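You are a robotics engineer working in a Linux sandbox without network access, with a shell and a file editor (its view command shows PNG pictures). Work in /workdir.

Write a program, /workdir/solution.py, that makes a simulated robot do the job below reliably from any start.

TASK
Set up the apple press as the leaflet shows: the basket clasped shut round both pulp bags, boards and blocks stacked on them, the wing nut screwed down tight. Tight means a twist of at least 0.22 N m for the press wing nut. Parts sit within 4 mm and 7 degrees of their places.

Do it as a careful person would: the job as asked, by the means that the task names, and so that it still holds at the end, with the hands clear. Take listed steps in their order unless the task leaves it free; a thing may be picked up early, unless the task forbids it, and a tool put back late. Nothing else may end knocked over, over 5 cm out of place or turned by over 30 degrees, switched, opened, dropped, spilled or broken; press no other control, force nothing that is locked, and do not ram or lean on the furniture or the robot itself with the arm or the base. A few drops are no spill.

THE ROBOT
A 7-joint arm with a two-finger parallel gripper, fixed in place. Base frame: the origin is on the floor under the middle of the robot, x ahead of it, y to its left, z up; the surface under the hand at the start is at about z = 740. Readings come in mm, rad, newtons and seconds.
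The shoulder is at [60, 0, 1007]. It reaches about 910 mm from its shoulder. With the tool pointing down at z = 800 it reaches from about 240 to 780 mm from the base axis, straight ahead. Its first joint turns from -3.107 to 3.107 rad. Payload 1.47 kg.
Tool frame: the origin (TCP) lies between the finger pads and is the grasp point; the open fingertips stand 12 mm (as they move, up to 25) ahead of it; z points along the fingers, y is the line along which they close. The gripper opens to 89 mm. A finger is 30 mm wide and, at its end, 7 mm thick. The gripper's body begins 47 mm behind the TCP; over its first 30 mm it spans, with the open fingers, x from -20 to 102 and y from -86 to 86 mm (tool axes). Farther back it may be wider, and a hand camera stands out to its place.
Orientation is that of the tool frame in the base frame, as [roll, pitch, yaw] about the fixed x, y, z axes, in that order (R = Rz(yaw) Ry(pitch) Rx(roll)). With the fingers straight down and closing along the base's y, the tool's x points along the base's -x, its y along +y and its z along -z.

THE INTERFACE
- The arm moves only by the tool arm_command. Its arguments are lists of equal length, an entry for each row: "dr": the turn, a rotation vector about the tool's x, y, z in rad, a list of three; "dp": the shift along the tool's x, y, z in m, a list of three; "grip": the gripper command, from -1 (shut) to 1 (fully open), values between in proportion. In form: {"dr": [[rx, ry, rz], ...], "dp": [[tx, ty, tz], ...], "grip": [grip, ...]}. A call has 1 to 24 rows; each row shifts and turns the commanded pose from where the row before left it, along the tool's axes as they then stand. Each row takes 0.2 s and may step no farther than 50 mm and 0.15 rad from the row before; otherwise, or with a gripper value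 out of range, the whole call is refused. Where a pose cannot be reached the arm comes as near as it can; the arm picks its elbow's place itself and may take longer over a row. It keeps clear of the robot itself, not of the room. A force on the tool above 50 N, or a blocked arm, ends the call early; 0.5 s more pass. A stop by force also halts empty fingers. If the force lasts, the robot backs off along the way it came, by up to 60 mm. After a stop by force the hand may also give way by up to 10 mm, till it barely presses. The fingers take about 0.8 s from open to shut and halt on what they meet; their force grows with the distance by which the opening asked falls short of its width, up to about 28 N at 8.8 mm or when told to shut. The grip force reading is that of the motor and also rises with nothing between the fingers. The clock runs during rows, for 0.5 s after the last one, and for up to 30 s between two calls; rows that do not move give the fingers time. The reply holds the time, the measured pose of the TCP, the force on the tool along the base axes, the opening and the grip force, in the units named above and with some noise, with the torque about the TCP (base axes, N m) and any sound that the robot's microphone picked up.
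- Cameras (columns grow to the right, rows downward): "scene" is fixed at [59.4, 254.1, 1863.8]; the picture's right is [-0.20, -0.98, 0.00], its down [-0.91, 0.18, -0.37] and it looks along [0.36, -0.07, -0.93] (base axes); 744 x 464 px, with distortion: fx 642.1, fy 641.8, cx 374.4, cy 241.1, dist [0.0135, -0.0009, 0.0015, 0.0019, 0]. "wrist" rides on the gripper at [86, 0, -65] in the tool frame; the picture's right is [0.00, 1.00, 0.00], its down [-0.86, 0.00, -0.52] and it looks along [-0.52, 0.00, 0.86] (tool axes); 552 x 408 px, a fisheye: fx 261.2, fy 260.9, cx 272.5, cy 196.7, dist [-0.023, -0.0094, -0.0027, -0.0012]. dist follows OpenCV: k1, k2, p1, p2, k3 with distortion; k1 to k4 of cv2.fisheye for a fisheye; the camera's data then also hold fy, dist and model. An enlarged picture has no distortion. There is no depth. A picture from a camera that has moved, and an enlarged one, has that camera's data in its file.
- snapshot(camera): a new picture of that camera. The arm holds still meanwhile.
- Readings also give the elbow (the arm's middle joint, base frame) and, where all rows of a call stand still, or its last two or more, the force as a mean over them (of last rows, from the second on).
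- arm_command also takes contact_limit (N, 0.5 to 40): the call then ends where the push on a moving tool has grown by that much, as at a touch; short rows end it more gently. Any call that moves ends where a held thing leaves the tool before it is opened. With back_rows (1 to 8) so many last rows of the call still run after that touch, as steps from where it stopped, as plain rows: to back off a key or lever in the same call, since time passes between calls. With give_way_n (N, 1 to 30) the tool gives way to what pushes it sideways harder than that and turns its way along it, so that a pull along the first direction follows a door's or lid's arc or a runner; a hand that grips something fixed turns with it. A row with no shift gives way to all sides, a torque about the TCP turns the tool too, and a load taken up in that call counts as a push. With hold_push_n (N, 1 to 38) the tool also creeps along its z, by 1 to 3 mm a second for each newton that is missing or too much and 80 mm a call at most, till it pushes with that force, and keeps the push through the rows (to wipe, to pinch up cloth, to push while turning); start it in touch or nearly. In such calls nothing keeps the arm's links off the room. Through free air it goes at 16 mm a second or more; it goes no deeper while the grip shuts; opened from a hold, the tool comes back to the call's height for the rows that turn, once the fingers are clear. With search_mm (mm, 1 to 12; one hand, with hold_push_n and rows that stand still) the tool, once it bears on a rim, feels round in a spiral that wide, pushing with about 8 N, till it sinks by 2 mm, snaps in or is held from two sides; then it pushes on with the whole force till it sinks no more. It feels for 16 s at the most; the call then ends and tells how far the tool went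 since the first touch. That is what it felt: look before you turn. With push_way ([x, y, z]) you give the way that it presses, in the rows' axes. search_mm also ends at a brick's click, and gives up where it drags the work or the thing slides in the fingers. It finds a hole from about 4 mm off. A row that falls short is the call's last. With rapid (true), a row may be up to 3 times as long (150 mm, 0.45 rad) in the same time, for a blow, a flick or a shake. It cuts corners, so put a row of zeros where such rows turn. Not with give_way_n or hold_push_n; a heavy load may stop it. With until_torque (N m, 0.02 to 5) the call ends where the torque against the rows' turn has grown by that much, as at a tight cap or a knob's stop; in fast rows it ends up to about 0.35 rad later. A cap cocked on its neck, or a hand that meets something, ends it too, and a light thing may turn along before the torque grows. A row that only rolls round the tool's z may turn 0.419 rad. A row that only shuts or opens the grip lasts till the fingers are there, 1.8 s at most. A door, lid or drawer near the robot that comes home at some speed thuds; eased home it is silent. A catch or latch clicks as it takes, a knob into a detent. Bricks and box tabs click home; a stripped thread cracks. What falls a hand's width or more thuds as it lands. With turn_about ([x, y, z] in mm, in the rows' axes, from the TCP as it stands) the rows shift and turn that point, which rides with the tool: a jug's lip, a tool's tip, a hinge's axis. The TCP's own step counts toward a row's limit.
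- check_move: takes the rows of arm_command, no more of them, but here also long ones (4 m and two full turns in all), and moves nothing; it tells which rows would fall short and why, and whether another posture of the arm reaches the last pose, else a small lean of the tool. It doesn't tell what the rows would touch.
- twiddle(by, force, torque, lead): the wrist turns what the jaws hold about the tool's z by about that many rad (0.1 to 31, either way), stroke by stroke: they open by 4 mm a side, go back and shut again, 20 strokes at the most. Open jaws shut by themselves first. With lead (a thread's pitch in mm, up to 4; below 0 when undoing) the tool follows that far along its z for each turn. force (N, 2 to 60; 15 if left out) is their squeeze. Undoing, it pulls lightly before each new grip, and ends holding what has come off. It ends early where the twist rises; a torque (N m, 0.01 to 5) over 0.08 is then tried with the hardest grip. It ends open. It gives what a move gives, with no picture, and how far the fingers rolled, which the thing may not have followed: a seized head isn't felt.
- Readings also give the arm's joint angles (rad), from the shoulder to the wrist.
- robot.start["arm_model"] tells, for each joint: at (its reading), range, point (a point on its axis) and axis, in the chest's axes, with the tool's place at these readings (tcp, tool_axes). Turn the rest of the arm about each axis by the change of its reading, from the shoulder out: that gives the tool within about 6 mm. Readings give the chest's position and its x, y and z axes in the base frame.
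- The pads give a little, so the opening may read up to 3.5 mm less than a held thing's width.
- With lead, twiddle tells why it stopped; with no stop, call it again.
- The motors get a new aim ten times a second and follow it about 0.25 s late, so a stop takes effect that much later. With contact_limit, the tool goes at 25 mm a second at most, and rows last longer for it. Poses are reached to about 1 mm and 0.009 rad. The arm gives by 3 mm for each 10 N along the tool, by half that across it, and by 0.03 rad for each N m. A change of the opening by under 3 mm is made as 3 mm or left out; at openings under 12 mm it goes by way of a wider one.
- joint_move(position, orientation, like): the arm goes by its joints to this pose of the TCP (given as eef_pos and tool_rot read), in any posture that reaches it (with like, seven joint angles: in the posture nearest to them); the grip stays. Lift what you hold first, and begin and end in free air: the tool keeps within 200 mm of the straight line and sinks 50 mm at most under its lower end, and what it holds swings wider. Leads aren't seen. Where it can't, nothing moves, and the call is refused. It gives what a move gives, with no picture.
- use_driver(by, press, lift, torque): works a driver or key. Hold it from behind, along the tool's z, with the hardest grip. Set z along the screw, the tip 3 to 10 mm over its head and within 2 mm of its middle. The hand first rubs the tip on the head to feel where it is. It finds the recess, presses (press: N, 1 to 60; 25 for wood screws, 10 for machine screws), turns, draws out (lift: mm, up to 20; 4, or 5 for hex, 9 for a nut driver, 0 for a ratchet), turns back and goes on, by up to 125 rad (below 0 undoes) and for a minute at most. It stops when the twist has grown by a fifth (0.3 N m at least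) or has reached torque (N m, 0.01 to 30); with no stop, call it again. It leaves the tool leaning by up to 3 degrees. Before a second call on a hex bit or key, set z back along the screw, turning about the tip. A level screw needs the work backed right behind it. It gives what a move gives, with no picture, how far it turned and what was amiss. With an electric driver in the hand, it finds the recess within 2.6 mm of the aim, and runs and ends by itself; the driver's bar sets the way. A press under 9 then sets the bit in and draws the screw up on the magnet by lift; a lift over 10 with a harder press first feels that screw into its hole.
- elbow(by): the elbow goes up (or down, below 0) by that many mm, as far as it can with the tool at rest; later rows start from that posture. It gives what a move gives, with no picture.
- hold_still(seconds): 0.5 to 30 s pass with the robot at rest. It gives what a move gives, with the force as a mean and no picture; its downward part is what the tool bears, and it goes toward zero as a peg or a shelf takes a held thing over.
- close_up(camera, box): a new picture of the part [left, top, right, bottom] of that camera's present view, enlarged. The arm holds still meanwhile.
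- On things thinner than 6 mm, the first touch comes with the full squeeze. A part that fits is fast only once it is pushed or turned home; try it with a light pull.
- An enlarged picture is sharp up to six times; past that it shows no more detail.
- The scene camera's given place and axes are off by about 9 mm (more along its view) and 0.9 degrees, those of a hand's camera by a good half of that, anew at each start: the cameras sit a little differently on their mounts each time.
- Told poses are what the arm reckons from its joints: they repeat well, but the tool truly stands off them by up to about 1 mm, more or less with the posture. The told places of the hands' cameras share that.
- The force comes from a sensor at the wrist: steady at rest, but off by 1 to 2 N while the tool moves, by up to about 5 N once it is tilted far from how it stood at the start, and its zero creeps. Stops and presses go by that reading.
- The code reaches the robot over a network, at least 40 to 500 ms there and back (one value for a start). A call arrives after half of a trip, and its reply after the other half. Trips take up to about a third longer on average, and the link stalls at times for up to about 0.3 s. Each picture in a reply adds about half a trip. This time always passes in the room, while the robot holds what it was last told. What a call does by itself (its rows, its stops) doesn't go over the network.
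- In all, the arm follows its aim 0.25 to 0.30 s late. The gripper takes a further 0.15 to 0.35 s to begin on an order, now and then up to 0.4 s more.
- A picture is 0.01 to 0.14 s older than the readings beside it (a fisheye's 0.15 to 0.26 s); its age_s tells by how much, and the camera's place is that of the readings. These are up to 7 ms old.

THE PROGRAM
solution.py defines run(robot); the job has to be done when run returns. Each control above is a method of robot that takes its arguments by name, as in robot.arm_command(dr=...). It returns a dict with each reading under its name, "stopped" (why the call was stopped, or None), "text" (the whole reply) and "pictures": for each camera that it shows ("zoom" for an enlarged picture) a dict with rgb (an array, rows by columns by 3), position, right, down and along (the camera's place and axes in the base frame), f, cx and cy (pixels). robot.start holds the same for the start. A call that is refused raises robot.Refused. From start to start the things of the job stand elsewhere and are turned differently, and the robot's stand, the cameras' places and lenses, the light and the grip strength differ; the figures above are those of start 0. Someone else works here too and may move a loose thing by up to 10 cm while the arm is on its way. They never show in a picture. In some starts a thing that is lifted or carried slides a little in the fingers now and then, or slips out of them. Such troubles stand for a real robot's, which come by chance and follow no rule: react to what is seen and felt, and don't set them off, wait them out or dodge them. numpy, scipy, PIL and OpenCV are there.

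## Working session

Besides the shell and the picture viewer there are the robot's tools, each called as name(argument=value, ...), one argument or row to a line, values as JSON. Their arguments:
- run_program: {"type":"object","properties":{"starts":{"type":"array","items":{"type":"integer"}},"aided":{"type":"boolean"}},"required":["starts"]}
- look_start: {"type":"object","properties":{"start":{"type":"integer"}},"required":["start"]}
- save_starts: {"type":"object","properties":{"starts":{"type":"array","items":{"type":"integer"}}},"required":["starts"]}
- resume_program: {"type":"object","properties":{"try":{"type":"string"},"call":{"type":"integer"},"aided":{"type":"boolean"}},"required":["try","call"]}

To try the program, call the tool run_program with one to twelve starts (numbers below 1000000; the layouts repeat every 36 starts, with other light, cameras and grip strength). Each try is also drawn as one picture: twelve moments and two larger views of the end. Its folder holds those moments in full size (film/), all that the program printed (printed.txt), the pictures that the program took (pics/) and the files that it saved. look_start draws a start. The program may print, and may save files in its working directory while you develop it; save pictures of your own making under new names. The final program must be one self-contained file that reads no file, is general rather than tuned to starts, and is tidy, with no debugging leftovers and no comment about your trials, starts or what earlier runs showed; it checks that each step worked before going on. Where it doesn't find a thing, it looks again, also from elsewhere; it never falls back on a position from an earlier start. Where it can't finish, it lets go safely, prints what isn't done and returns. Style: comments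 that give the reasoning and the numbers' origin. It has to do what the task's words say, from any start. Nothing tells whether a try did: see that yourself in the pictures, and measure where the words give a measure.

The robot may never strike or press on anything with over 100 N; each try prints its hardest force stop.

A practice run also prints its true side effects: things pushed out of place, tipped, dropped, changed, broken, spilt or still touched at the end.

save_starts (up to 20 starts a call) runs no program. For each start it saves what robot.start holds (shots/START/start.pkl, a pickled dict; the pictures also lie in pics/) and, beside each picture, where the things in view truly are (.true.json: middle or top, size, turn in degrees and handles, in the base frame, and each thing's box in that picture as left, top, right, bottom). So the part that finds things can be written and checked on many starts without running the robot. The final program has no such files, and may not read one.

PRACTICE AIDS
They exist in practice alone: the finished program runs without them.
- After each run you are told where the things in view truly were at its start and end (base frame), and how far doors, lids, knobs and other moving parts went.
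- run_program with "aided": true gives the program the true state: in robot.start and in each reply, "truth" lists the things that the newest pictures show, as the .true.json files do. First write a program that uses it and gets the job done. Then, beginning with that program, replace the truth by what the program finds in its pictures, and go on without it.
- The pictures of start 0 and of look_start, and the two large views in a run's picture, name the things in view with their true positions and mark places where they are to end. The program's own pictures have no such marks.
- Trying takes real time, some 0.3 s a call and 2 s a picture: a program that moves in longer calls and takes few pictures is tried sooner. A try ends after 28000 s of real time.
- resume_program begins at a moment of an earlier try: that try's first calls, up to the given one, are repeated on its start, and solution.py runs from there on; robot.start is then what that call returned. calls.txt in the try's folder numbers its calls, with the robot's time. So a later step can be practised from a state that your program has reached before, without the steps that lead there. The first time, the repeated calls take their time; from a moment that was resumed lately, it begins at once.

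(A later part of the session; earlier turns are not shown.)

View /workdir/tmp/a.png

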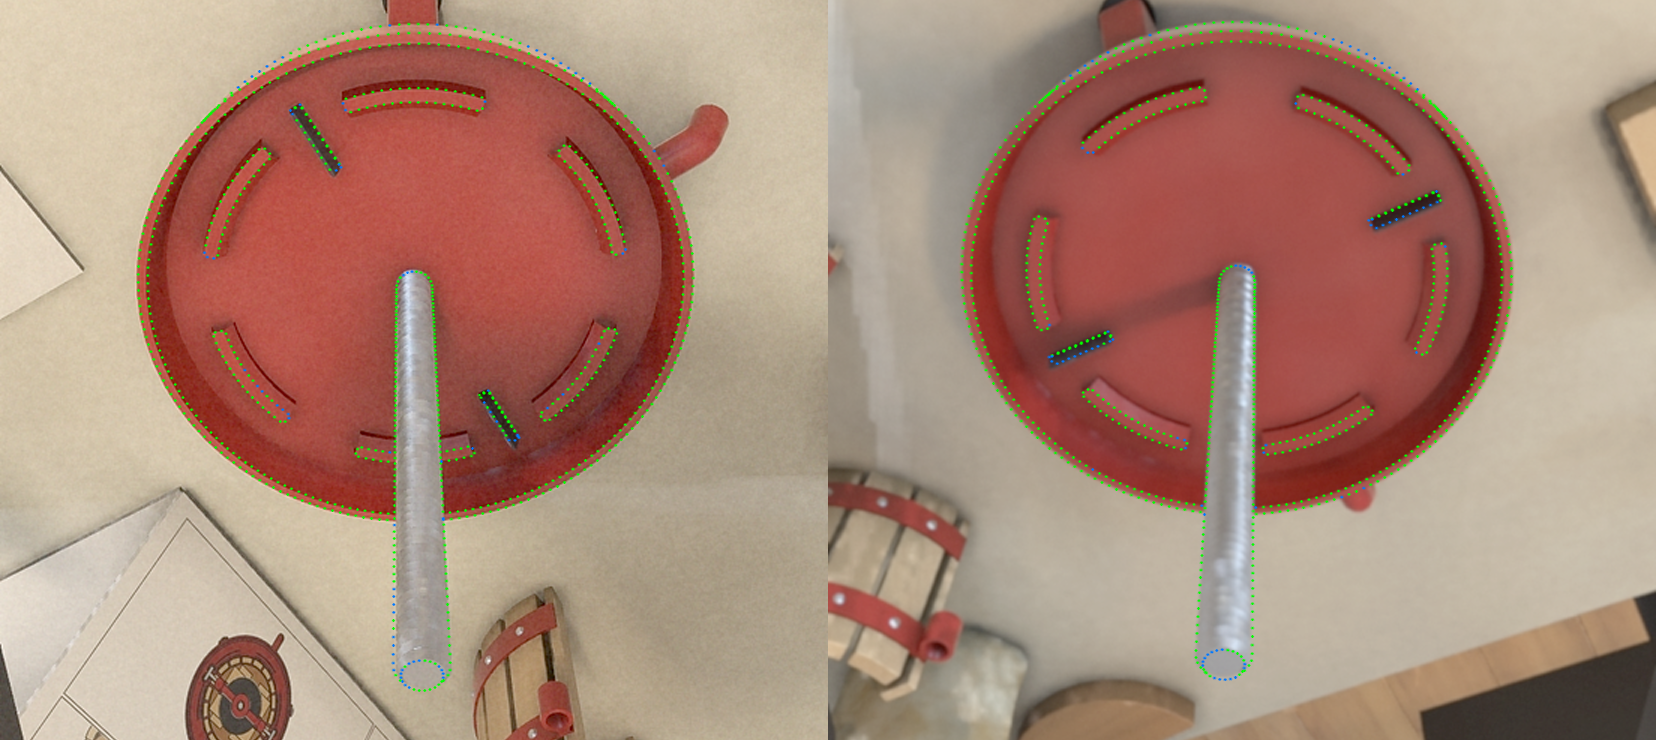

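```bash
cd /workdir; ls; wc -l src/*.py; cat solution.py
```

```text
dev
mont.py
pics
runs
shots
solution.py
src
start0
tmp
  207 src/a_geometry.py
  118 src/b_parts.py
  197 src/c_vision.py
  145 src/d_arm.py
  138 src/e_eyes.py
  228 src/f_find.py
  216 src/g_plan.py
  200 src/h_scout.py
  421 src/i_job.py
 1870 total
import sys,traceback,os; sys.path[:0]=['/workdir/src','/workdir/dev']
import i_job, probe
def run(robot):
    try:
        r=open('/workdir/dev/resume.txt').read().split()
        if r:
            job=probe.restore(probe.Spy(robot),r[0],int(r[1])); job.survey=lambda:None; i_job.Job=lambda robot:job
        i_job.run(probe.Spy(robot))
    except Exception as e: i_job.LOG(traceback.format_exc()); print('FAILED',repr(e))
```

```bash
cd /workdir; cat src/a_geometry.py src/b_parts.py
```

```text
import collections
import contextlib
import functools
import itertools

import numpy as np
import cv2
from scipy.spatial import ConvexHull, KDTree
from scipy.spatial.transform import Rotation

inv = np.linalg.inv
norm = np.linalg.norm
rad = np.radians
UP = np.array([0.0, 0.0, 1.0])


# ---------------------------------------------------------------- poses (4 x 4, mm)

def pose(place=(0, 0, 0), turn=(0, 0, 0)):
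    """A pose from a place and either a rotation vector or a rotation matrix."""
    T = np.eye(4)
    T[:3, :3] = turn if np.ndim(turn) == 2 else Rotation.from_rotvec(turn).as_matrix()
    T[:3, 3] = place
    return T


def flat(x, y, z, yaw=0.0):
    return pose((x, y, z), (0, 0, yaw))


def apply(T, points):
    return np.asarray(points, float) @ T[:3, :3].T + T[:3, 3]


def shifted(T, by):
    return pose(by) @ T


def turn_of(T):
    return Rotation.from_matrix(T[:3, :3]).as_rotvec()


def yaw_of(T):
    return np.arctan2(T[1, 0], T[0, 0])


def lean_of(T):
    return np.arccos(np.clip(T[2, 2], -1, 1))


def wrap(angle):
    return (angle + np.pi) % (2 * np.pi) - np.pi


def nudged(T, pivot, shift, turn):
    """T turned about a pivot and shifted, both in the frame that T is given in."""
    return pose(pivot + shift, turn) @ shifted(T, -pivot)


def between(A, B, share):
    """The pose that share of the way from A to B, straight and turning evenly."""
    turned = A[:3, :3] @ pose(turn=share * turn_of(inv(A) @ B))[:3, :3]
    return pose(A[:3, 3] + share * (B[:3, 3] - A[:3, 3]), turned)


# ---------------------------------------------------------------- shapes

def arc(r, first=0, last=360, n=48, at=(0, 0)):
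    a = rad(np.linspace(first, last, n + 1))
    return np.c_[r * np.cos(a), r * np.sin(a)] + at


def level(xy, z):
    return np.c_[xy, np.full(len(xy), float(z))]


def prism(xy, low, high):
    return np.r_[level(xy, low), level(xy, high)]


def disc(r, low, high, n=32, at=(0, 0)):
    return prism(arc(r, n=n, at=at)[1:], low, high)


def box(x0, x1, y0, y1, low, high):
    return prism(np.array([[x0, y0], [x1, y0], [x1, y1], [x0, y1]], float), low, high)


def mirrored(points, axis):
    """The points and their mirror image."""
    return [points, points * (1 - 2 * np.eye(3)[axis])]


# How the materials differ from the table in the logarithms of brightness, redness and blueness (measured).
PLAIN, WARM, BROWN, RED, DARK = np.array([[0, 0, 0], [-0.1, 0.3, -0.3], [-0.35, 0.5, -0.4], [-0.6, 1.2, 0.1], [-1.1, 0, 0.2]])


class Shape:
    """A thing as convex solids, with points along their edges for matching and for clearances.

    solids are (corners, tone) pairs; shells are alike but hide nothing; wires are extra lines such as
    the mouth of a hole; fillers hide and collide but are too rough to match against a picture.
    """

    def __init__(self, solids, wires=(), shells=(), fillers=(), step=2.5):
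        self.faces, lines = [], []
        bodies = [*solids, *[(corners, None) for corners in fillers], *shells]
        for k, (corners, tone) in enumerate(bodies):
            hull = ConvexHull(corners)
            if k < len(solids) + len(fillers):
                self.faces.append(np.unique(hull.equations.round(5), axis=0))
            for f, (triangle, beside) in enumerate(zip(hull.simplices, hull.neighbors)):
                for j in range(3):
                    n1, n2 = hull.equations[f, :3], hull.equations[beside[j], :3]
                    if beside[j] > f and n1 @ n2 < 0.99999:
                        lines.append([*corners[triangle[j - 1]], *corners[triangle[j - 2]], *n1, *n2,
                                      *(PLAIN if tone is None else tone), k, tone is not None])
        for wire in wires:
            lines += [[*a, *b, *np.zeros(9), -1, True] for a, b in zip(wire[:-1], wire[1:])]
        lines = np.array(lines)
        run = lines[:, 3:6] - lines[:, :3]
        length = norm(run, axis=1)
        count = np.maximum(1, np.round(length / step)).astype(int)
        line = np.repeat(np.arange(len(lines)), count)
        share = np.concatenate([(np.arange(n) + 0.5) / n for n in count])
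        self.points = lines[line, :3] + run[line] * share[:, None]
        self.along = (run / length[:, None])[line]
        self.weight = (length / count / step)[line]
        self.side1, self.side2, self.tone = lines[line, 6:9], lines[line, 9:12], lines[line, 12:15]
        self.owner, self.drawn = lines[line, 15].astype(int), lines[line, 16] > 0
        self.crease = (self.side1 * self.side2).sum(1) < 0.75
        self.solids = [corners for corners, _ in bodies]
        self.corners = np.concatenate(self.solids)
        self.middle = (self.corners.min(0) + self.corners.max(0)) / 2
        self.radius = norm(self.corners - self.middle, axis=1).max()
        self.low = np.array([corners.min(0) for corners, _ in bodies[:len(self.faces)]])
        self.high = np.array([corners.max(0) for corners, _ in bodies[:len(self.faces)]])
        # One point per 4 mm cell is enough for clearances.
        outline = np.r_[self.corners, self.points]
        self.probes = outline[np.unique(np.round(outline / 4), axis=0, return_index=True)[1]]

    def skin(self):
        """Points all over the solids' faces, about 8 mm apart."""
        points = []
        for corners in self.solids:
            for a, b, c in corners[ConvexHull(corners).simplices]:
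                n = int(max(norm(b - a), norm(c - a), norm(c - b)) / 8) + 1
                i, j = np.tril_indices(n + 1)
                points.append(a + np.outer(i - j, b - a) / n + np.outer(j, c - a) / n)
        points = np.concatenate(points)
        return points[np.unique(np.round(points / (7, 7, 4)), axis=0, return_index=True)[1]]

    def hides(self, eye, points, owner=None):
        """Which of the points lie behind one of the solids, seen from eye (all in the shape's frame)."""
        ray = points - eye
        short_of = 1 - 0.4 / norm(ray, axis=1)
        hidden = np.zeros(len(points), bool)
        for k, faces in enumerate(self.faces):
            rate = ray @ faces[:, :3].T
            meet = -(faces[:, :3] @ eye + faces[:, 3] + 0.05) / np.where(np.abs(rate) < 1e-9, 1e-9, rate)
            enter, leave = np.where(rate < 0, meet, 0).max(1), np.where(rate >= 0, meet, 1).min(1)
            hit = enter < np.minimum(leave, short_of)
            hidden |= hit if owner is None else hit & (owner != k)
        return hidden

    def visible(self, eye):
        """The edge points seen from eye, and which of them lie on an outline."""
        towards = eye - self.points
        front1, front2 = (towards * self.side1).sum(1) > 0, (towards * self.side2).sum(1) > 0
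        outline = front1 != front2
        seen = np.flatnonzero(self.drawn & (outline | (self.crease & front1) | (self.owner < 0)))
        seen = seen[~self.hides(eye, self.points[seen], self.owner[seen])]
        return seen, outline[seen]

    def distance(self, points, limit):
        """The least distance of the points from the solids, up to limit; below 0 inside."""
        reach = max(limit, 0)
        for axis in (2, 0, 1):
            points = points[(points[:, axis] > self.low[:, axis].min() - reach)
                            & (points[:, axis] < self.high[:, axis].max() + reach)]
        if len(points):
            close = ((points.max(0) > self.low - reach) & (points.min(0) < self.high + reach)).all(1)
            for k in np.flatnonzero(close):
                near = points[((points > self.low[k] - reach) & (points < self.high[k] + reach)).all(1)]
                if len(near):
                    limit = min(limit, (near @ self.faces[k][:, :3].T + self.faces[k][:, 3]).max(1).min())
        return limit


def clearance(shape, T, others, limit=15.0):
    """The gap between a shape at T and the nearest of others, a list of (shape, pose), up to limit."""
    for other, U in others:
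        relative = inv(U) @ T
        if norm(apply(relative, shape.middle) - other.middle) < shape.radius + other.radius + limit:
            limit = other.distance(apply(relative, shape.probes), limit)
            limit = shape.distance(apply(inv(relative), other.probes), limit)
    return limit


np.set_printoptions(suppress=True, linewidth=220, precision=1)  # build: drop
KNOWN = {'stopped','time','eef_pos','tool_rot','ft_force','ft_torque','finger_gap','grip_force','joint angles','elbow','chest position','chest axes','text','pictures','truth','mean force',"joints allow a turn about the tool's z of", 'arm_model'}  # build: drop
def LOG(*a): print(*a, file=open("log.txt", "a"))  # build: drop
STATE = dict(n=-1, truth=None)  # build: drop
def KEEP(p, gap): import pickle; pickle.dump({**p, 'gap': gap, 'truth': STATE['truth']}, open("pics.pks", "ab")); STATE['n'] += 1; return STATE['n']  # build: drop
def TRUE(job, thing, view): import probe; probe.compare(job, thing, view)  # build: drop
def HOOK(name, *a): import probe; getattr(probe, "on_" + name, lambda *a: 0)(*a)  # build: drop
from a_geometry import *  # build: drop


# ---------------------------------------------------------------- the press and the hand (mm, measured)
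# Each part's frame lies in its underside. Basket halves, bags and boards have it on the axis of their
# arc, which bulges toward +y. The pan has it on the table under the spindle, x along the black keys.

FLOOR, SPINDLE_TOP, EYE_X = 42.0, 215.0, 72.0
HEIGHT = dict(basket=94.0, clasp=50.0, bag=88.0, board=14.0, block=20.0, plate=16.0, nut=24.0)


def sector(inner, outer, first, last, low, high):
    return prism(np.r_[arc(outer, first, last, 2), arc(inner, first, last, 1)], low, high)


def half_moon(r, chord):
    first = np.degrees(np.arcsin(chord / r))
    return arc(r, first, 180 - first, 24)


def ball(r, at):
    rings = [level(arc(r * np.cos(a), n=16)[1:], r * np.sin(a)) for a in rad(np.linspace(-80, 80, 9))]
    return np.concatenate(rings)[:, [2, 0, 1]] + at


def make_pan():
    spindle = np.r_[disc(6.1, FLOOR, 213.5, 24), level(arc(4.8, n=24)[1:], SPINDLE_TOP)]
    keys = [(key, DARK) for key in mirrored(box(50.3, 74.3, -1.6, 1.6, FLOOR, 48), 0)]
    bowl = np.r_[level(arc(90, n=96)[1:], 40), level(arc(91, n=96)[1:], 57)]
    return Shape([(spindle, PLAIN), *keys], [level(arc(87.9, n=96), 57)], [(bowl, RED)])


def make_basket():
    staves = [sector(55, 62, middle - 8.85, middle + 8.85, 0, 94) for middle in 90 + 20.4 * np.arange(-3.5, 4)]
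    ends = mirrored(box(49.3, 62.8, 2, 6.6, 0, 94), 0)
    eyes = mirrored(disc(6.25, 68.5, 82, 20, (EYE_X, 6.4)), 0)
    mouths = mirrored(level(arc(4.4, n=20, at=(EYE_X, 6.4)), 82), 0)
    shape = Shape([(wood, WARM) for wood in staves + ends] + [(eye, RED) for eye in eyes], mouths, step=2.0)
    # The staves' outer edges run too close to the hoops to be told from them.
    shape.drawn &= (norm(shape.points[:, :2], axis=1) < 61.2) | (shape.points[:, 1] < 5) | (np.abs(shape.points[:, 0]) > 64)
    return shape


def make_clasp():
    prongs = mirrored(np.r_[disc(2.4, 3.5, 26, 12, (0, 6.1)), disc(0.4, 0, 0.1, 12, (0, 6.1))], 1)
    return Shape([(steel, PLAIN) for steel in [box(-2.4, 2.4, -10, 10, 26, 50), *prongs]], step=1.0)


def make_bag():
    """A half cylinder rounded by 6 mm at its corners and 4 mm at its ends, so that only its outline shows."""
    rings = []
    for bend in rad([0, 30, 60, 90]):
        inset, short = 4 * (1 - np.cos(bend)), 4 * (1 - np.sin(bend))
        outline = np.r_[arc(51.8 - inset, 20, 160, 18), arc(6 - inset, 185, 270, 3, (-43, 15.5)),
                        arc(6 - inset, -90, -5, 3, (43, 15.5))]
        rings.append(prism(outline, 2 + short, 88.5 - short))
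    return Shape([(np.concatenate(rings), WARM)])


def make_nut():
    arms = mirrored(disc(4.5, 15, 44, 16)[:, [2, 0, 1]] + (0, 0, 14), 0)
    knobs = mirrored(ball(7.6, (48.2, 0, 14.5)), 0)
    return Shape([(iron, RED) for iron in [disc(15.8, 0, 24, 40), *arms, *knobs]],
                 [level(arc(6.2, n=32), 24)], step=1.5)


def upright(yz, x0, x1):
    return prism(np.array(yz, float), x0, x1)[:, [2, 0, 1]]


def make_stand():
    """A leaflet's stand: a board that leans back by 30 degrees over a foot plate, on two gussets."""
    board = upright([(0, 2), (150, 264), (152.6, 262.5), (3.5, 2)], -210, 210)
    gussets = mirrored(upright([(3.5, 2), (183, 2), (123, 210)], 126, 128), 0)
    return Shape([(card, PLAIN) for card in [board, box(-210, 210, 0, 194, 0, 2), *gussets]], step=6)


SHAPE = dict(
    pan=make_pan(), basket=make_basket(), clasp=make_clasp(), bag=make_bag(), nut=make_nut(), stand=make_stand(),
    board=Shape([(prism(half_moon(53.2, 8), 0, 14), BROWN)]),
    block=Shape([(box(-42, 42, -12, 12, 0, 20), WARM)]),
    plate=Shape([(disc(37, 0, 5, 64), DARK), (disc(13.8, 5, 16, 32), DARK)], [level(arc(6.6, n=24), 16)], step=1.5),
    holder=Shape([(box(-50, 50, -22, 22, 0, 24), WARM)]),
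)
# What the pan blocks: the bowl on its legs, the spindle, and the spout, which may be on either side.
PAN_BULK = Shape([(disc(91, 0, 57), RED), (box(-8, 8, -122, 122, 0, 50), RED), (disc(6.1, 57, SPINDLE_TOP, 12), PLAIN)])


def fingertip(gap):
    """How far the fingertips stand ahead of the TCP: they swing on 55 mm links as the jaws close."""
    return np.sqrt(55.0 ** 2 - (gap / 2 - 9) ** 2) - 29.9


def blade(half, r, end, near, far):
    """A layer of a finger with rounded corners, in a frame at the fingertip on the pad's face."""
    outline = np.r_[arc(r, 0, 90, 3, (half - r, end - r)), arc(r, 90, 180, 3, (r - half, end - r)),
                    [[-half, -38.2], [half, -38.2]]]
    return prism(outline, near, far)[:, [0, 2, 1]]


FINGER = [blade(15, 4.3, -1.15, 0, 2), blade(15.1, 3.6, 0.2, 2, 6.9), box(-6.9, 6.9, 6.9, 13.9, -45, -11)]


def jaws(gap):
    """Corners of the fingers' layers, and of rough blocks for their links and the palm, in the tool frame."""
    tip = np.array([0, gap / 2, fingertip(gap)])
    links = np.r_[box(-13, 13, 4, 15, -48, -30) + tip, box(-13, 13, 8, 26, -50, -45),
                  box(-7, 7, 30, 48.5, -76, -68) + tip]
    return ([side for layer in FINGER for side in mirrored(layer + tip, 1)],
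            [*mirrored(links, 1), box(-22, 25, -50, 50, -125, -47)])


@functools.cache
def hand(gap):
    """The whole hand with camera and wrist, at an opening in whole mm."""
    fingers, palm = jaws(gap)
    behind = [box(20, 105, -16, 16, -95, -47), box(-56, -30, -25, 25, -118, -78), disc(50, -290, -125, 12)]
    return Shape([(layer, DARK) for layer in fingers], fillers=palm + behind, step=3.0)
```

```bash
cd /workdir; cat src/c_vision.py src/d_arm.py
```

```text
from a_geometry import *  # build: drop


# ---------------------------------------------------------------- pictures and model fitting

class View:
    """A picture of the hand camera with its lens and the camera pose that the robot told."""

    def __init__(self, picture):
        self.rgb = picture["rgb"]
        axes = np.array([picture["right"], picture["down"], picture["along"]]).T
        self.told = pose(picture["position"], Rotation.from_matrix(axes).as_matrix())
        self.f, self.fy = picture["f"], picture.get("fy", picture["f"])
        self.centre = np.array([picture["cx"], picture["cy"]])
        self.fisheye = picture["dist"] if picture.get("model") == "fisheye" else None
        self.covered = np.zeros(self.rgb.shape[:2], np.uint8)
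        # Logarithms make edges equally strong in light and shade; the offset tames grain in the dark.
        log = np.log(cv2.GaussianBlur(self.rgb.astype(np.float32), (0, 0), 0.8) + 12)
        self.tones = np.dstack([log.mean(2), 2 * (log[..., 0] - log[..., 1]), 2 * (log[..., 2] - log[..., 1])])
        self.grain = np.median(norm(self.tones[::4, 2:] - self.tones[::4, :-2], axis=2)) / 2

    def pixels(self, points):
        """Where points, given in the camera's frame, show in the picture."""
        if self.fisheye is None:
            scale = 1 / np.maximum(points[:, 2], 1e-3)
        else:
            r = np.maximum(np.hypot(points[:, 0], points[:, 1]), 1e-9)
            angle = np.arctan2(r, points[:, 2])
            bent = np.minimum(angle, 1.3) ** 2
            scale = angle * (1 + bent * np.polyval(self.fisheye[::-1], bent)) / r
        return points[:, :2] * scale[:, None] * (self.f, self.fy) + self.centre

    def holds(self, pixels, margin=4):
        """Which pixels lie in the picture and are not covered by the hand."""
        height, width = self.rgb.shape[:2]
        inside = ((pixels > margin) & (pixels < np.array([width, height]) - 1 - margin)).all(1)
        if self.fisheye is not None:
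            # The fisheye's image circle ends a little over 1 rad off its axis.
            inside &= norm(pixels - self.centre, axis=1) < self.f
        column, row = pixels[inside].astype(int).T
        inside[inside] = self.covered[row, column] == 0
        return inside

    def silhouette(self, solids, T):
        """A mask of convex solids, given by their corners, at T in the camera's frame."""
        mask = np.zeros(self.rgb.shape[:2], np.uint8)
        shares = np.linspace(0, 1, 12)[:, None, None, None]
        for corners in solids:
            if len(corners) <= 24:
                # Long edges bend in the fisheye or pass behind the camera, so points along them count too.
                corners = (shares * corners[:, None] + (1 - shares) * corners).reshape(-1, 3)
            points = apply(T, corners)
            pixels = self.pixels(points[points[:, 2] > 2]).clip(-4000, 4000)
            if len(pixels):
                cv2.fillConvexPoly(mask, cv2.convexHull(np.round(pixels).astype(np.int32)), 1)
        return mask


class Edges:
    """A shape's visible edge points in one view, and the picture's edge strength across each of them.

    T is the shape's pose in the camera's frame; screens are (shape, pose) pairs that may hide it;
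    reach is how far to each side of an edge the picture is read, in mm.
    """

    def __init__(self, view, shape, T, screens, reach):
        seen, outline = shape.visible(inv(T)[:3, 3])
        at = apply(T, shape.points[seen])
        self.view = view
        pixels = view.pixels(at)
        along = view.pixels(apply(T, shape.points[seen] + 0.1 * shape.along[seen])) - pixels
        scale = view.f / norm(at, axis=1)
        stretch = norm(along, axis=1) / (0.1 * scale)
        keep = view.holds(pixels) & (stretch > 0.2)
        for screen, U in screens:
            keep[keep] = ~screen.hides(inv(U)[:3, 3], apply(inv(U), at[keep]))
        seen, outline, self.pixels, self.scale = seen[keep], outline[keep], pixels[keep], scale[keep]
        # An edge counts by its length in the picture, and less still if it runs toward the camera.
        self.points, self.weight = shape.points[seen], shape.weight[seen] * self.scale * np.minimum(stretch[keep], 1) ** 2
        if not len(seen):
            return
        along = along[keep] / norm(along[keep], axis=1)[:, None]
        across = np.c_[-along[:, 1], along[:, 0]]
        outward = view.pixels(apply(T, self.points + 0.1 * (shape.side1 + shape.side2)[seen])) - self.pixels
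        self.across = across * np.where((outward * across).sum(1) < 0, -1, 1)[:, None]
        self.span = int(np.ceil(max(3, reach * np.median(self.scale))))
        offsets = np.arange(-self.span - 2, self.span + 3)
        spots = self.pixels[:, None] + offsets[None, :, None] * self.across[:, None]
        left, middle, right = (cv2.remap(view.tones, (spots + aside * along[:, None]).astype(np.float32), None,
                                         cv2.INTER_LINEAR, borderMode=cv2.BORDER_REPLICATE) for aside in (-2, 0, 2))
        profile = (left + middle + right) / 3
        drop = (profile[:, :-2] - profile[:, 2:]) / 2
        size = norm(drop, axis=2) + 1e-6
        # An edge of the picture that crosses the line also changes along it; at 27 degrees it counts half.
        askew = norm(left - right, axis=2)[:, 2:-2] / 4
        # An outline counts less where the step from the outside does not lead toward its material's colour.
        tone = shape.tone[seen, None]
        toward = (view.bare + tone - profile[:, 4:]) * (outline[:, None, None] & tone.any(2, keepdims=True))
        toward /= np.maximum(norm(toward, axis=2, keepdims=True), 0.35)
        agree = (drop[:, 1:-1] * toward).sum(2) / size[:, 1:-1]
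        trust = np.clip(0.8 - 0.3 * norm(toward, axis=2) + agree, 0.1, 1)
        before, size, after = size[:, :-2], size[:, 1:-1], size[:, 2:]
        # Saturating at a few times the grain keeps one strong edge from outweighing many faint ones.
        self.strength = ((size >= before) & (size > after)) * trust * size ** 2 / (size ** 2 + (2 * askew) ** 2 + (2.5 * view.grain) ** 2)
        self.size = size
        self.offset = offsets[2:-2] + np.clip(0.5 * (before - after) / np.minimum(before - 2 * size + after, -1e-9), -0.5, 0.5)

    def shifts(self, T):
        """How many pixels outward each point lies with the shape at T instead."""
        return ((self.view.pixels(apply(T, self.points)) - self.pixels) * self.across).sum(1)

    def nearest(self, width):
        """Offset in pixels and strength of the best edge within about width mm of each point."""
        width = np.maximum(width * self.scale, 1.0)[:, None]
        pull = self.strength * self.size ** 0.25 * np.exp(-0.5 * (self.offset / width) ** 2)
        best = np.arange(len(pull)), pull.argmax(1)
        return self.offset[best], self.strength[best]

    def support(self):
        """The weight of the points that lie on an edge of the picture, to half a millimetre or a pixel."""
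        width = np.maximum(0.5 * self.scale, 1.0)[:, None]
        return self.weight @ (self.strength * np.exp(-0.5 * (self.offset / width) ** 2)).max(1)


class Fit:
    """Matches shapes to pictures by moving some parameters x, which start at 0.

    Each term is (view, shape, place, screens): place(x) is the shape's pose in that camera's frame.
    spread tells how far each parameter may be off; reach how far that may move an edge, in mm.
    A random search over the edge strengths picks the right edges, then least squares settles on them.
    """

    def __init__(self, terms, spread, reach):
        self.terms, self.spread = terms, np.asarray(spread, float)
        self.x = np.zeros(len(spread))
        self.support, self.count = 0.0, 0.0
        self.error = self.spread.copy()
        for share in (1.0, 0.4) if reach > 3 else (1.0,):
            self._search(reach * share, share)
        for width in (0.9, 0.6, 0.5):
            self._settle(width)
        found = [edges for edges, _ in self._read(1.5)]
        if found:
            self.count = sum(edges.weight.sum() for edges in found)
            self.support = sum(edges.support() for edges in found) / self.count

    def _read(self, reach):
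        """Each term's edges and how they move, in pixels per spread of each parameter."""
        read = []
        for view, shape, place, screens in self.terms:
            edges = Edges(view, shape, place(self.x), screens, reach)
            if len(edges.points):
                slopes = [edges.shifts(place(self.x + 0.01 * step)) * 100 for step in np.diag(self.spread)]
                read.append((edges, np.array(slopes).T))
        return read

    def _search(self, reach, share):
        read = self._read(reach)
        if not read:
            return
        total = sum(edges.weight.sum() for edges, _ in read)
        chance = np.random.default_rng(0)
        size = len(self.x)
        best = np.zeros((1, size))
        for narrowing in (1, 0.6, 0.35, 0.2, 0.1):
            tries = np.r_[best, best[chance.integers(len(best), size=700)]
                          + share * narrowing * chance.normal(size=(700, size))]
            score = -0.004 * ((tries + self.x / self.spread) ** 2).sum(1)
            for edges, slopes in read:
                blur = max(0.8, 0.2 * reach * narrowing * np.median(edges.scale))
                steps = np.arange(-edges.span, edges.span + 1)
                bell = np.exp(-0.5 * ((steps[:, None] - steps) / blur) ** 2).astype(np.float32)
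                gain = np.pad(np.minimum(edges.strength.astype(np.float32) @ bell, 1), ((0, 0), (1, 1)))
                column = np.clip(np.rint(tries @ slopes.T).astype(int) + edges.span + 1, 0, 2 * edges.span + 2)
                score += gain[np.arange(len(gain)), column] @ edges.weight / total
            best = tries[np.argsort(-score)[:20]]
        self.x = self.x + best[0] * self.spread

    def _settle(self, width):
        slopes, misses, weights, widths = [], [], [], []
        for edges, slope in self._read(3 * width):
            offset, strength = edges.nearest(width)
            slopes.append(slope / edges.scale[:, None])
            misses.append(offset / edges.scale)
            weights.append(edges.weight * strength)
            widths.append(np.maximum(width, 1 / edges.scale))
        if not slopes:
            return
        slopes, misses, weights, widths = map(np.concatenate, (slopes, misses, weights, widths))
        step = np.zeros(len(self.x))
        for _ in range(5):
            # Neighbouring points err alike, so each counts as a measurement good to only 0.7 mm.
            weight = weights / (1 + ((misses - slopes @ step) / widths) ** 2) ** 2 / 0.7 ** 2
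            normal = slopes.T @ (slopes * weight[:, None]) + np.eye(len(step))
            step = np.linalg.solve(normal, slopes.T @ (weight * misses) - self.x / self.spread)
        self.x = self.x + step * self.spread
        self.error = np.sqrt(np.diag(inv(normal))) * self.spread
from b_parts import *  # build: drop
from c_vision import *  # build: drop


# ---------------------------------------------------------------- the arm

FULL_GAP = 88.8


def pointing(yaw, tilt=0.0):
    """A tool orientation with the camera's side toward yaw and the fingers tilted that way from straight down."""
    return (pose(turn=(0, 0, yaw)) @ pose(turn=(np.pi, 0, 0)) @ pose(turn=(0, tilt, 0)))[:3, :3]


def heading(T):
    """The yaw and tilt of a tool pose."""
    yaw = np.arctan2(T[0, 1], -T[1, 1])
    return yaw, np.arctan2(T[:2, 2] @ (np.cos(yaw), np.sin(yaw)), -T[2, 2])


class Reach:
    """Inverse kinematics from the robot's own description of its joints."""

    def __init__(self, start):
        model = start["arm_model"]
        chest = pose(start["chest position"], np.array(start["chest axes"]).T)
        self.at, self.range = np.array(model["at"]), np.array(model["range"])
        self.point, self.axis = apply(chest, model["point"]), np.array(model["axis"]) @ chest[:3, :3].T
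        self.axis /= norm(self.axis, axis=1)[:, None]
        self.tool = chest @ pose(model["tcp"], Rotation.from_matrix(np.array(model["tool_axes"]).T).as_matrix())
        self.shoulder = self.point[0]

    def bearing(self, place):
        return np.arctan2(place[1] - self.shoulder[1], place[0] - self.shoulder[0])

    def _forward(self, joints):
        T, axes, points = np.eye(4), [], []
        turns = Rotation.from_rotvec(self.axis * (joints - self.at)[:, None]).as_matrix()
        for point, axis, turn in zip(self.point, self.axis, turns):
            axes.append(T[:3, :3] @ axis)
            points.append(apply(T, point))
            T = T @ pose(point - turn @ point, turn)
        T = T @ self.tool
        # Places are scaled by 300 mm, the arm's link length, to weigh as much as turns.
        return T, np.r_[np.cross(axes, T[:3, 3] - np.array(points)).T / 300, np.array(axes).T]

    def slack(self, T):
        """How much of the arm's length is left: the wrist lies 247 mm behind the TCP and 76 mm aside,
        and upper arm and forearm stretch to 649 mm."""
        way = T[:3, 3] - 247 * T[:3, 2] - self.shoulder
        ahead = way @ T[:3, 2]
        return 649 - np.hypot(ahead, norm(way - ahead * T[:3, 2]) - 76)

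    def joints(self, T, margin=0.12):
        """The elbow-up posture that reaches T with every joint that far inside its range, or None."""
        if self.slack(T) < 8:
            return None
        bearing = self.bearing(T[:3, 3] - 247 * T[:3, 2])
        joints = np.array([bearing, 0.2, 0, 1.7, 0, 1.4, wrap(bearing - heading(T)[0])])
        for _ in range(40):
            now, slopes = self._forward(joints)
            miss = np.r_[(T[:3, 3] - now[:3, 3]) / 300, turn_of(T @ inv(now))]
            if norm(miss) < 0.002:
                inside = (joints > self.range[:, 0] + margin) & (joints < self.range[:, 1] - margin)
                return joints if inside.all() and joints[3] < 2.9 else None
            # Leaving the upper arm's roll at 0 keeps the elbow straight above the line to the wrist.
            slopes[:, 2] = 0
            step = slopes.T @ np.linalg.solve(slopes @ slopes.T + 1e-3 * np.eye(6), miss)
            joints += step * min(1, 0.5 / np.abs(step).max())
        return None


class Arm:
    """Moves the tool to poses in the base frame and keeps the latest readings.

    Rows count from the commanded pose, while the joints land on steps of about 1 mm and 0.009 rad.
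    So the commanded pose is kept as aim; counting from the measured one would add two such errors.
    """

    def __init__(self, robot):
        self.robot, self.reach = robot, Reach(robot.start)
        self.grip = 1.0
        self._read(robot.start)
        self.aim = self.T

    def _read(self, reply):
        self.T = pose(reply["eef_pos"], Rotation.from_euler("xyz", reply["tool_rot"]).as_matrix())
        self.gap, self.joints = reply["finger_gap"], np.array(reply["joint angles"])
        self.force, self.torque = np.array(reply.get("mean force", reply["ft_force"])), np.array(reply["ft_torque"])
        self.stopped = reply["stopped"]
        LOG("   ", reply["time"], self.T[:3, 3], "F", self.force, "T", self.torque * 100, "gap", self.gap, "q3,7", self.joints[[2, 6]], (self.stopped or "")[:80], {k: v for k, v in reply.items() if k not in KNOWN and not k.startswith("stopped")} or "")  # build: drop
        return self.stopped

    def _arrived(self, aim):
        """Keeps aim as the commanded pose, unless the tool was stopped or has been led elsewhere."""
        off = inv(aim) @ self.T
        astray = norm(off[:3, 3]) > 2 or norm(turn_of(off)) > 0.02
        self.aim = self.T if self.stopped or astray else aim

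    def rows(self, moves, **options):
        """Runs rows, each a pose relative to the one before; returns why they were stopped, or None."""
        for k in range(0, len(moves), 24):
            some = moves[k:k + 24]
            self._read(self.robot.arm_command(dr=[turn_of(move).tolist() for move in some],
                                              dp=[(move[:3, 3] / 1000).tolist() for move in some],
                                              grip=[self.grip] * len(some), **options))
            self._arrived(functools.reduce(np.matmul, some, self.aim))
            if self.stopped:
                break
        return self.stopped

    def go(self, *goals, step=30.0, turn=0.12, rest=1, **options):
        """Goes straight through the poses, at most step mm and turn rad a row, then rests for some rows."""
        path = [self.aim]
        for goal in goals:
            here = path[-1]
            count = int(max(norm(goal[:3, 3] - here[:3, 3]) / step, norm(turn_of(inv(here) @ goal)) / turn)) + 1
            path += [between(here, goal, (k + 1) / count) for k in range(count)]
        return self.rows([inv(a) @ b for a, b in zip(path, path[1:])] + [np.eye(4)] * rest, **options)

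    def move(self, by, **options):
        return self.go(shifted(self.aim, by), **options)

    def rest(self, seconds=0.5):
        self._read(self.robot.hold_still(seconds=seconds))

    def jaws(self, gap):
        """Opens to gap mm; 0 grips with full force. Returns the opening reached."""
        self.grip = float(np.clip(2 * gap / FULL_GAP - 1, -1, 1))
        self.rows([np.eye(4)] * 3)
        return self.gap

    def swing(self, T):
        """Goes by the joints to T in the elbow-up posture; returns whether it could."""
        joints = self.reach.joints(T, 0.02)
        if joints is None:
            return False
        angles = Rotation.from_matrix(T[:3, :3]).as_euler("xyz")
        try:
            self._read(self.robot.joint_move(position=T[:3, 3].tolist(), orientation=angles.tolist(), like=joints.tolist()))
        except self.robot.Refused as refusal:  # build: plain
            LOG("refused", refusal)  # build: drop
            return False
        self._arrived(T)
        return not self.stopped
```

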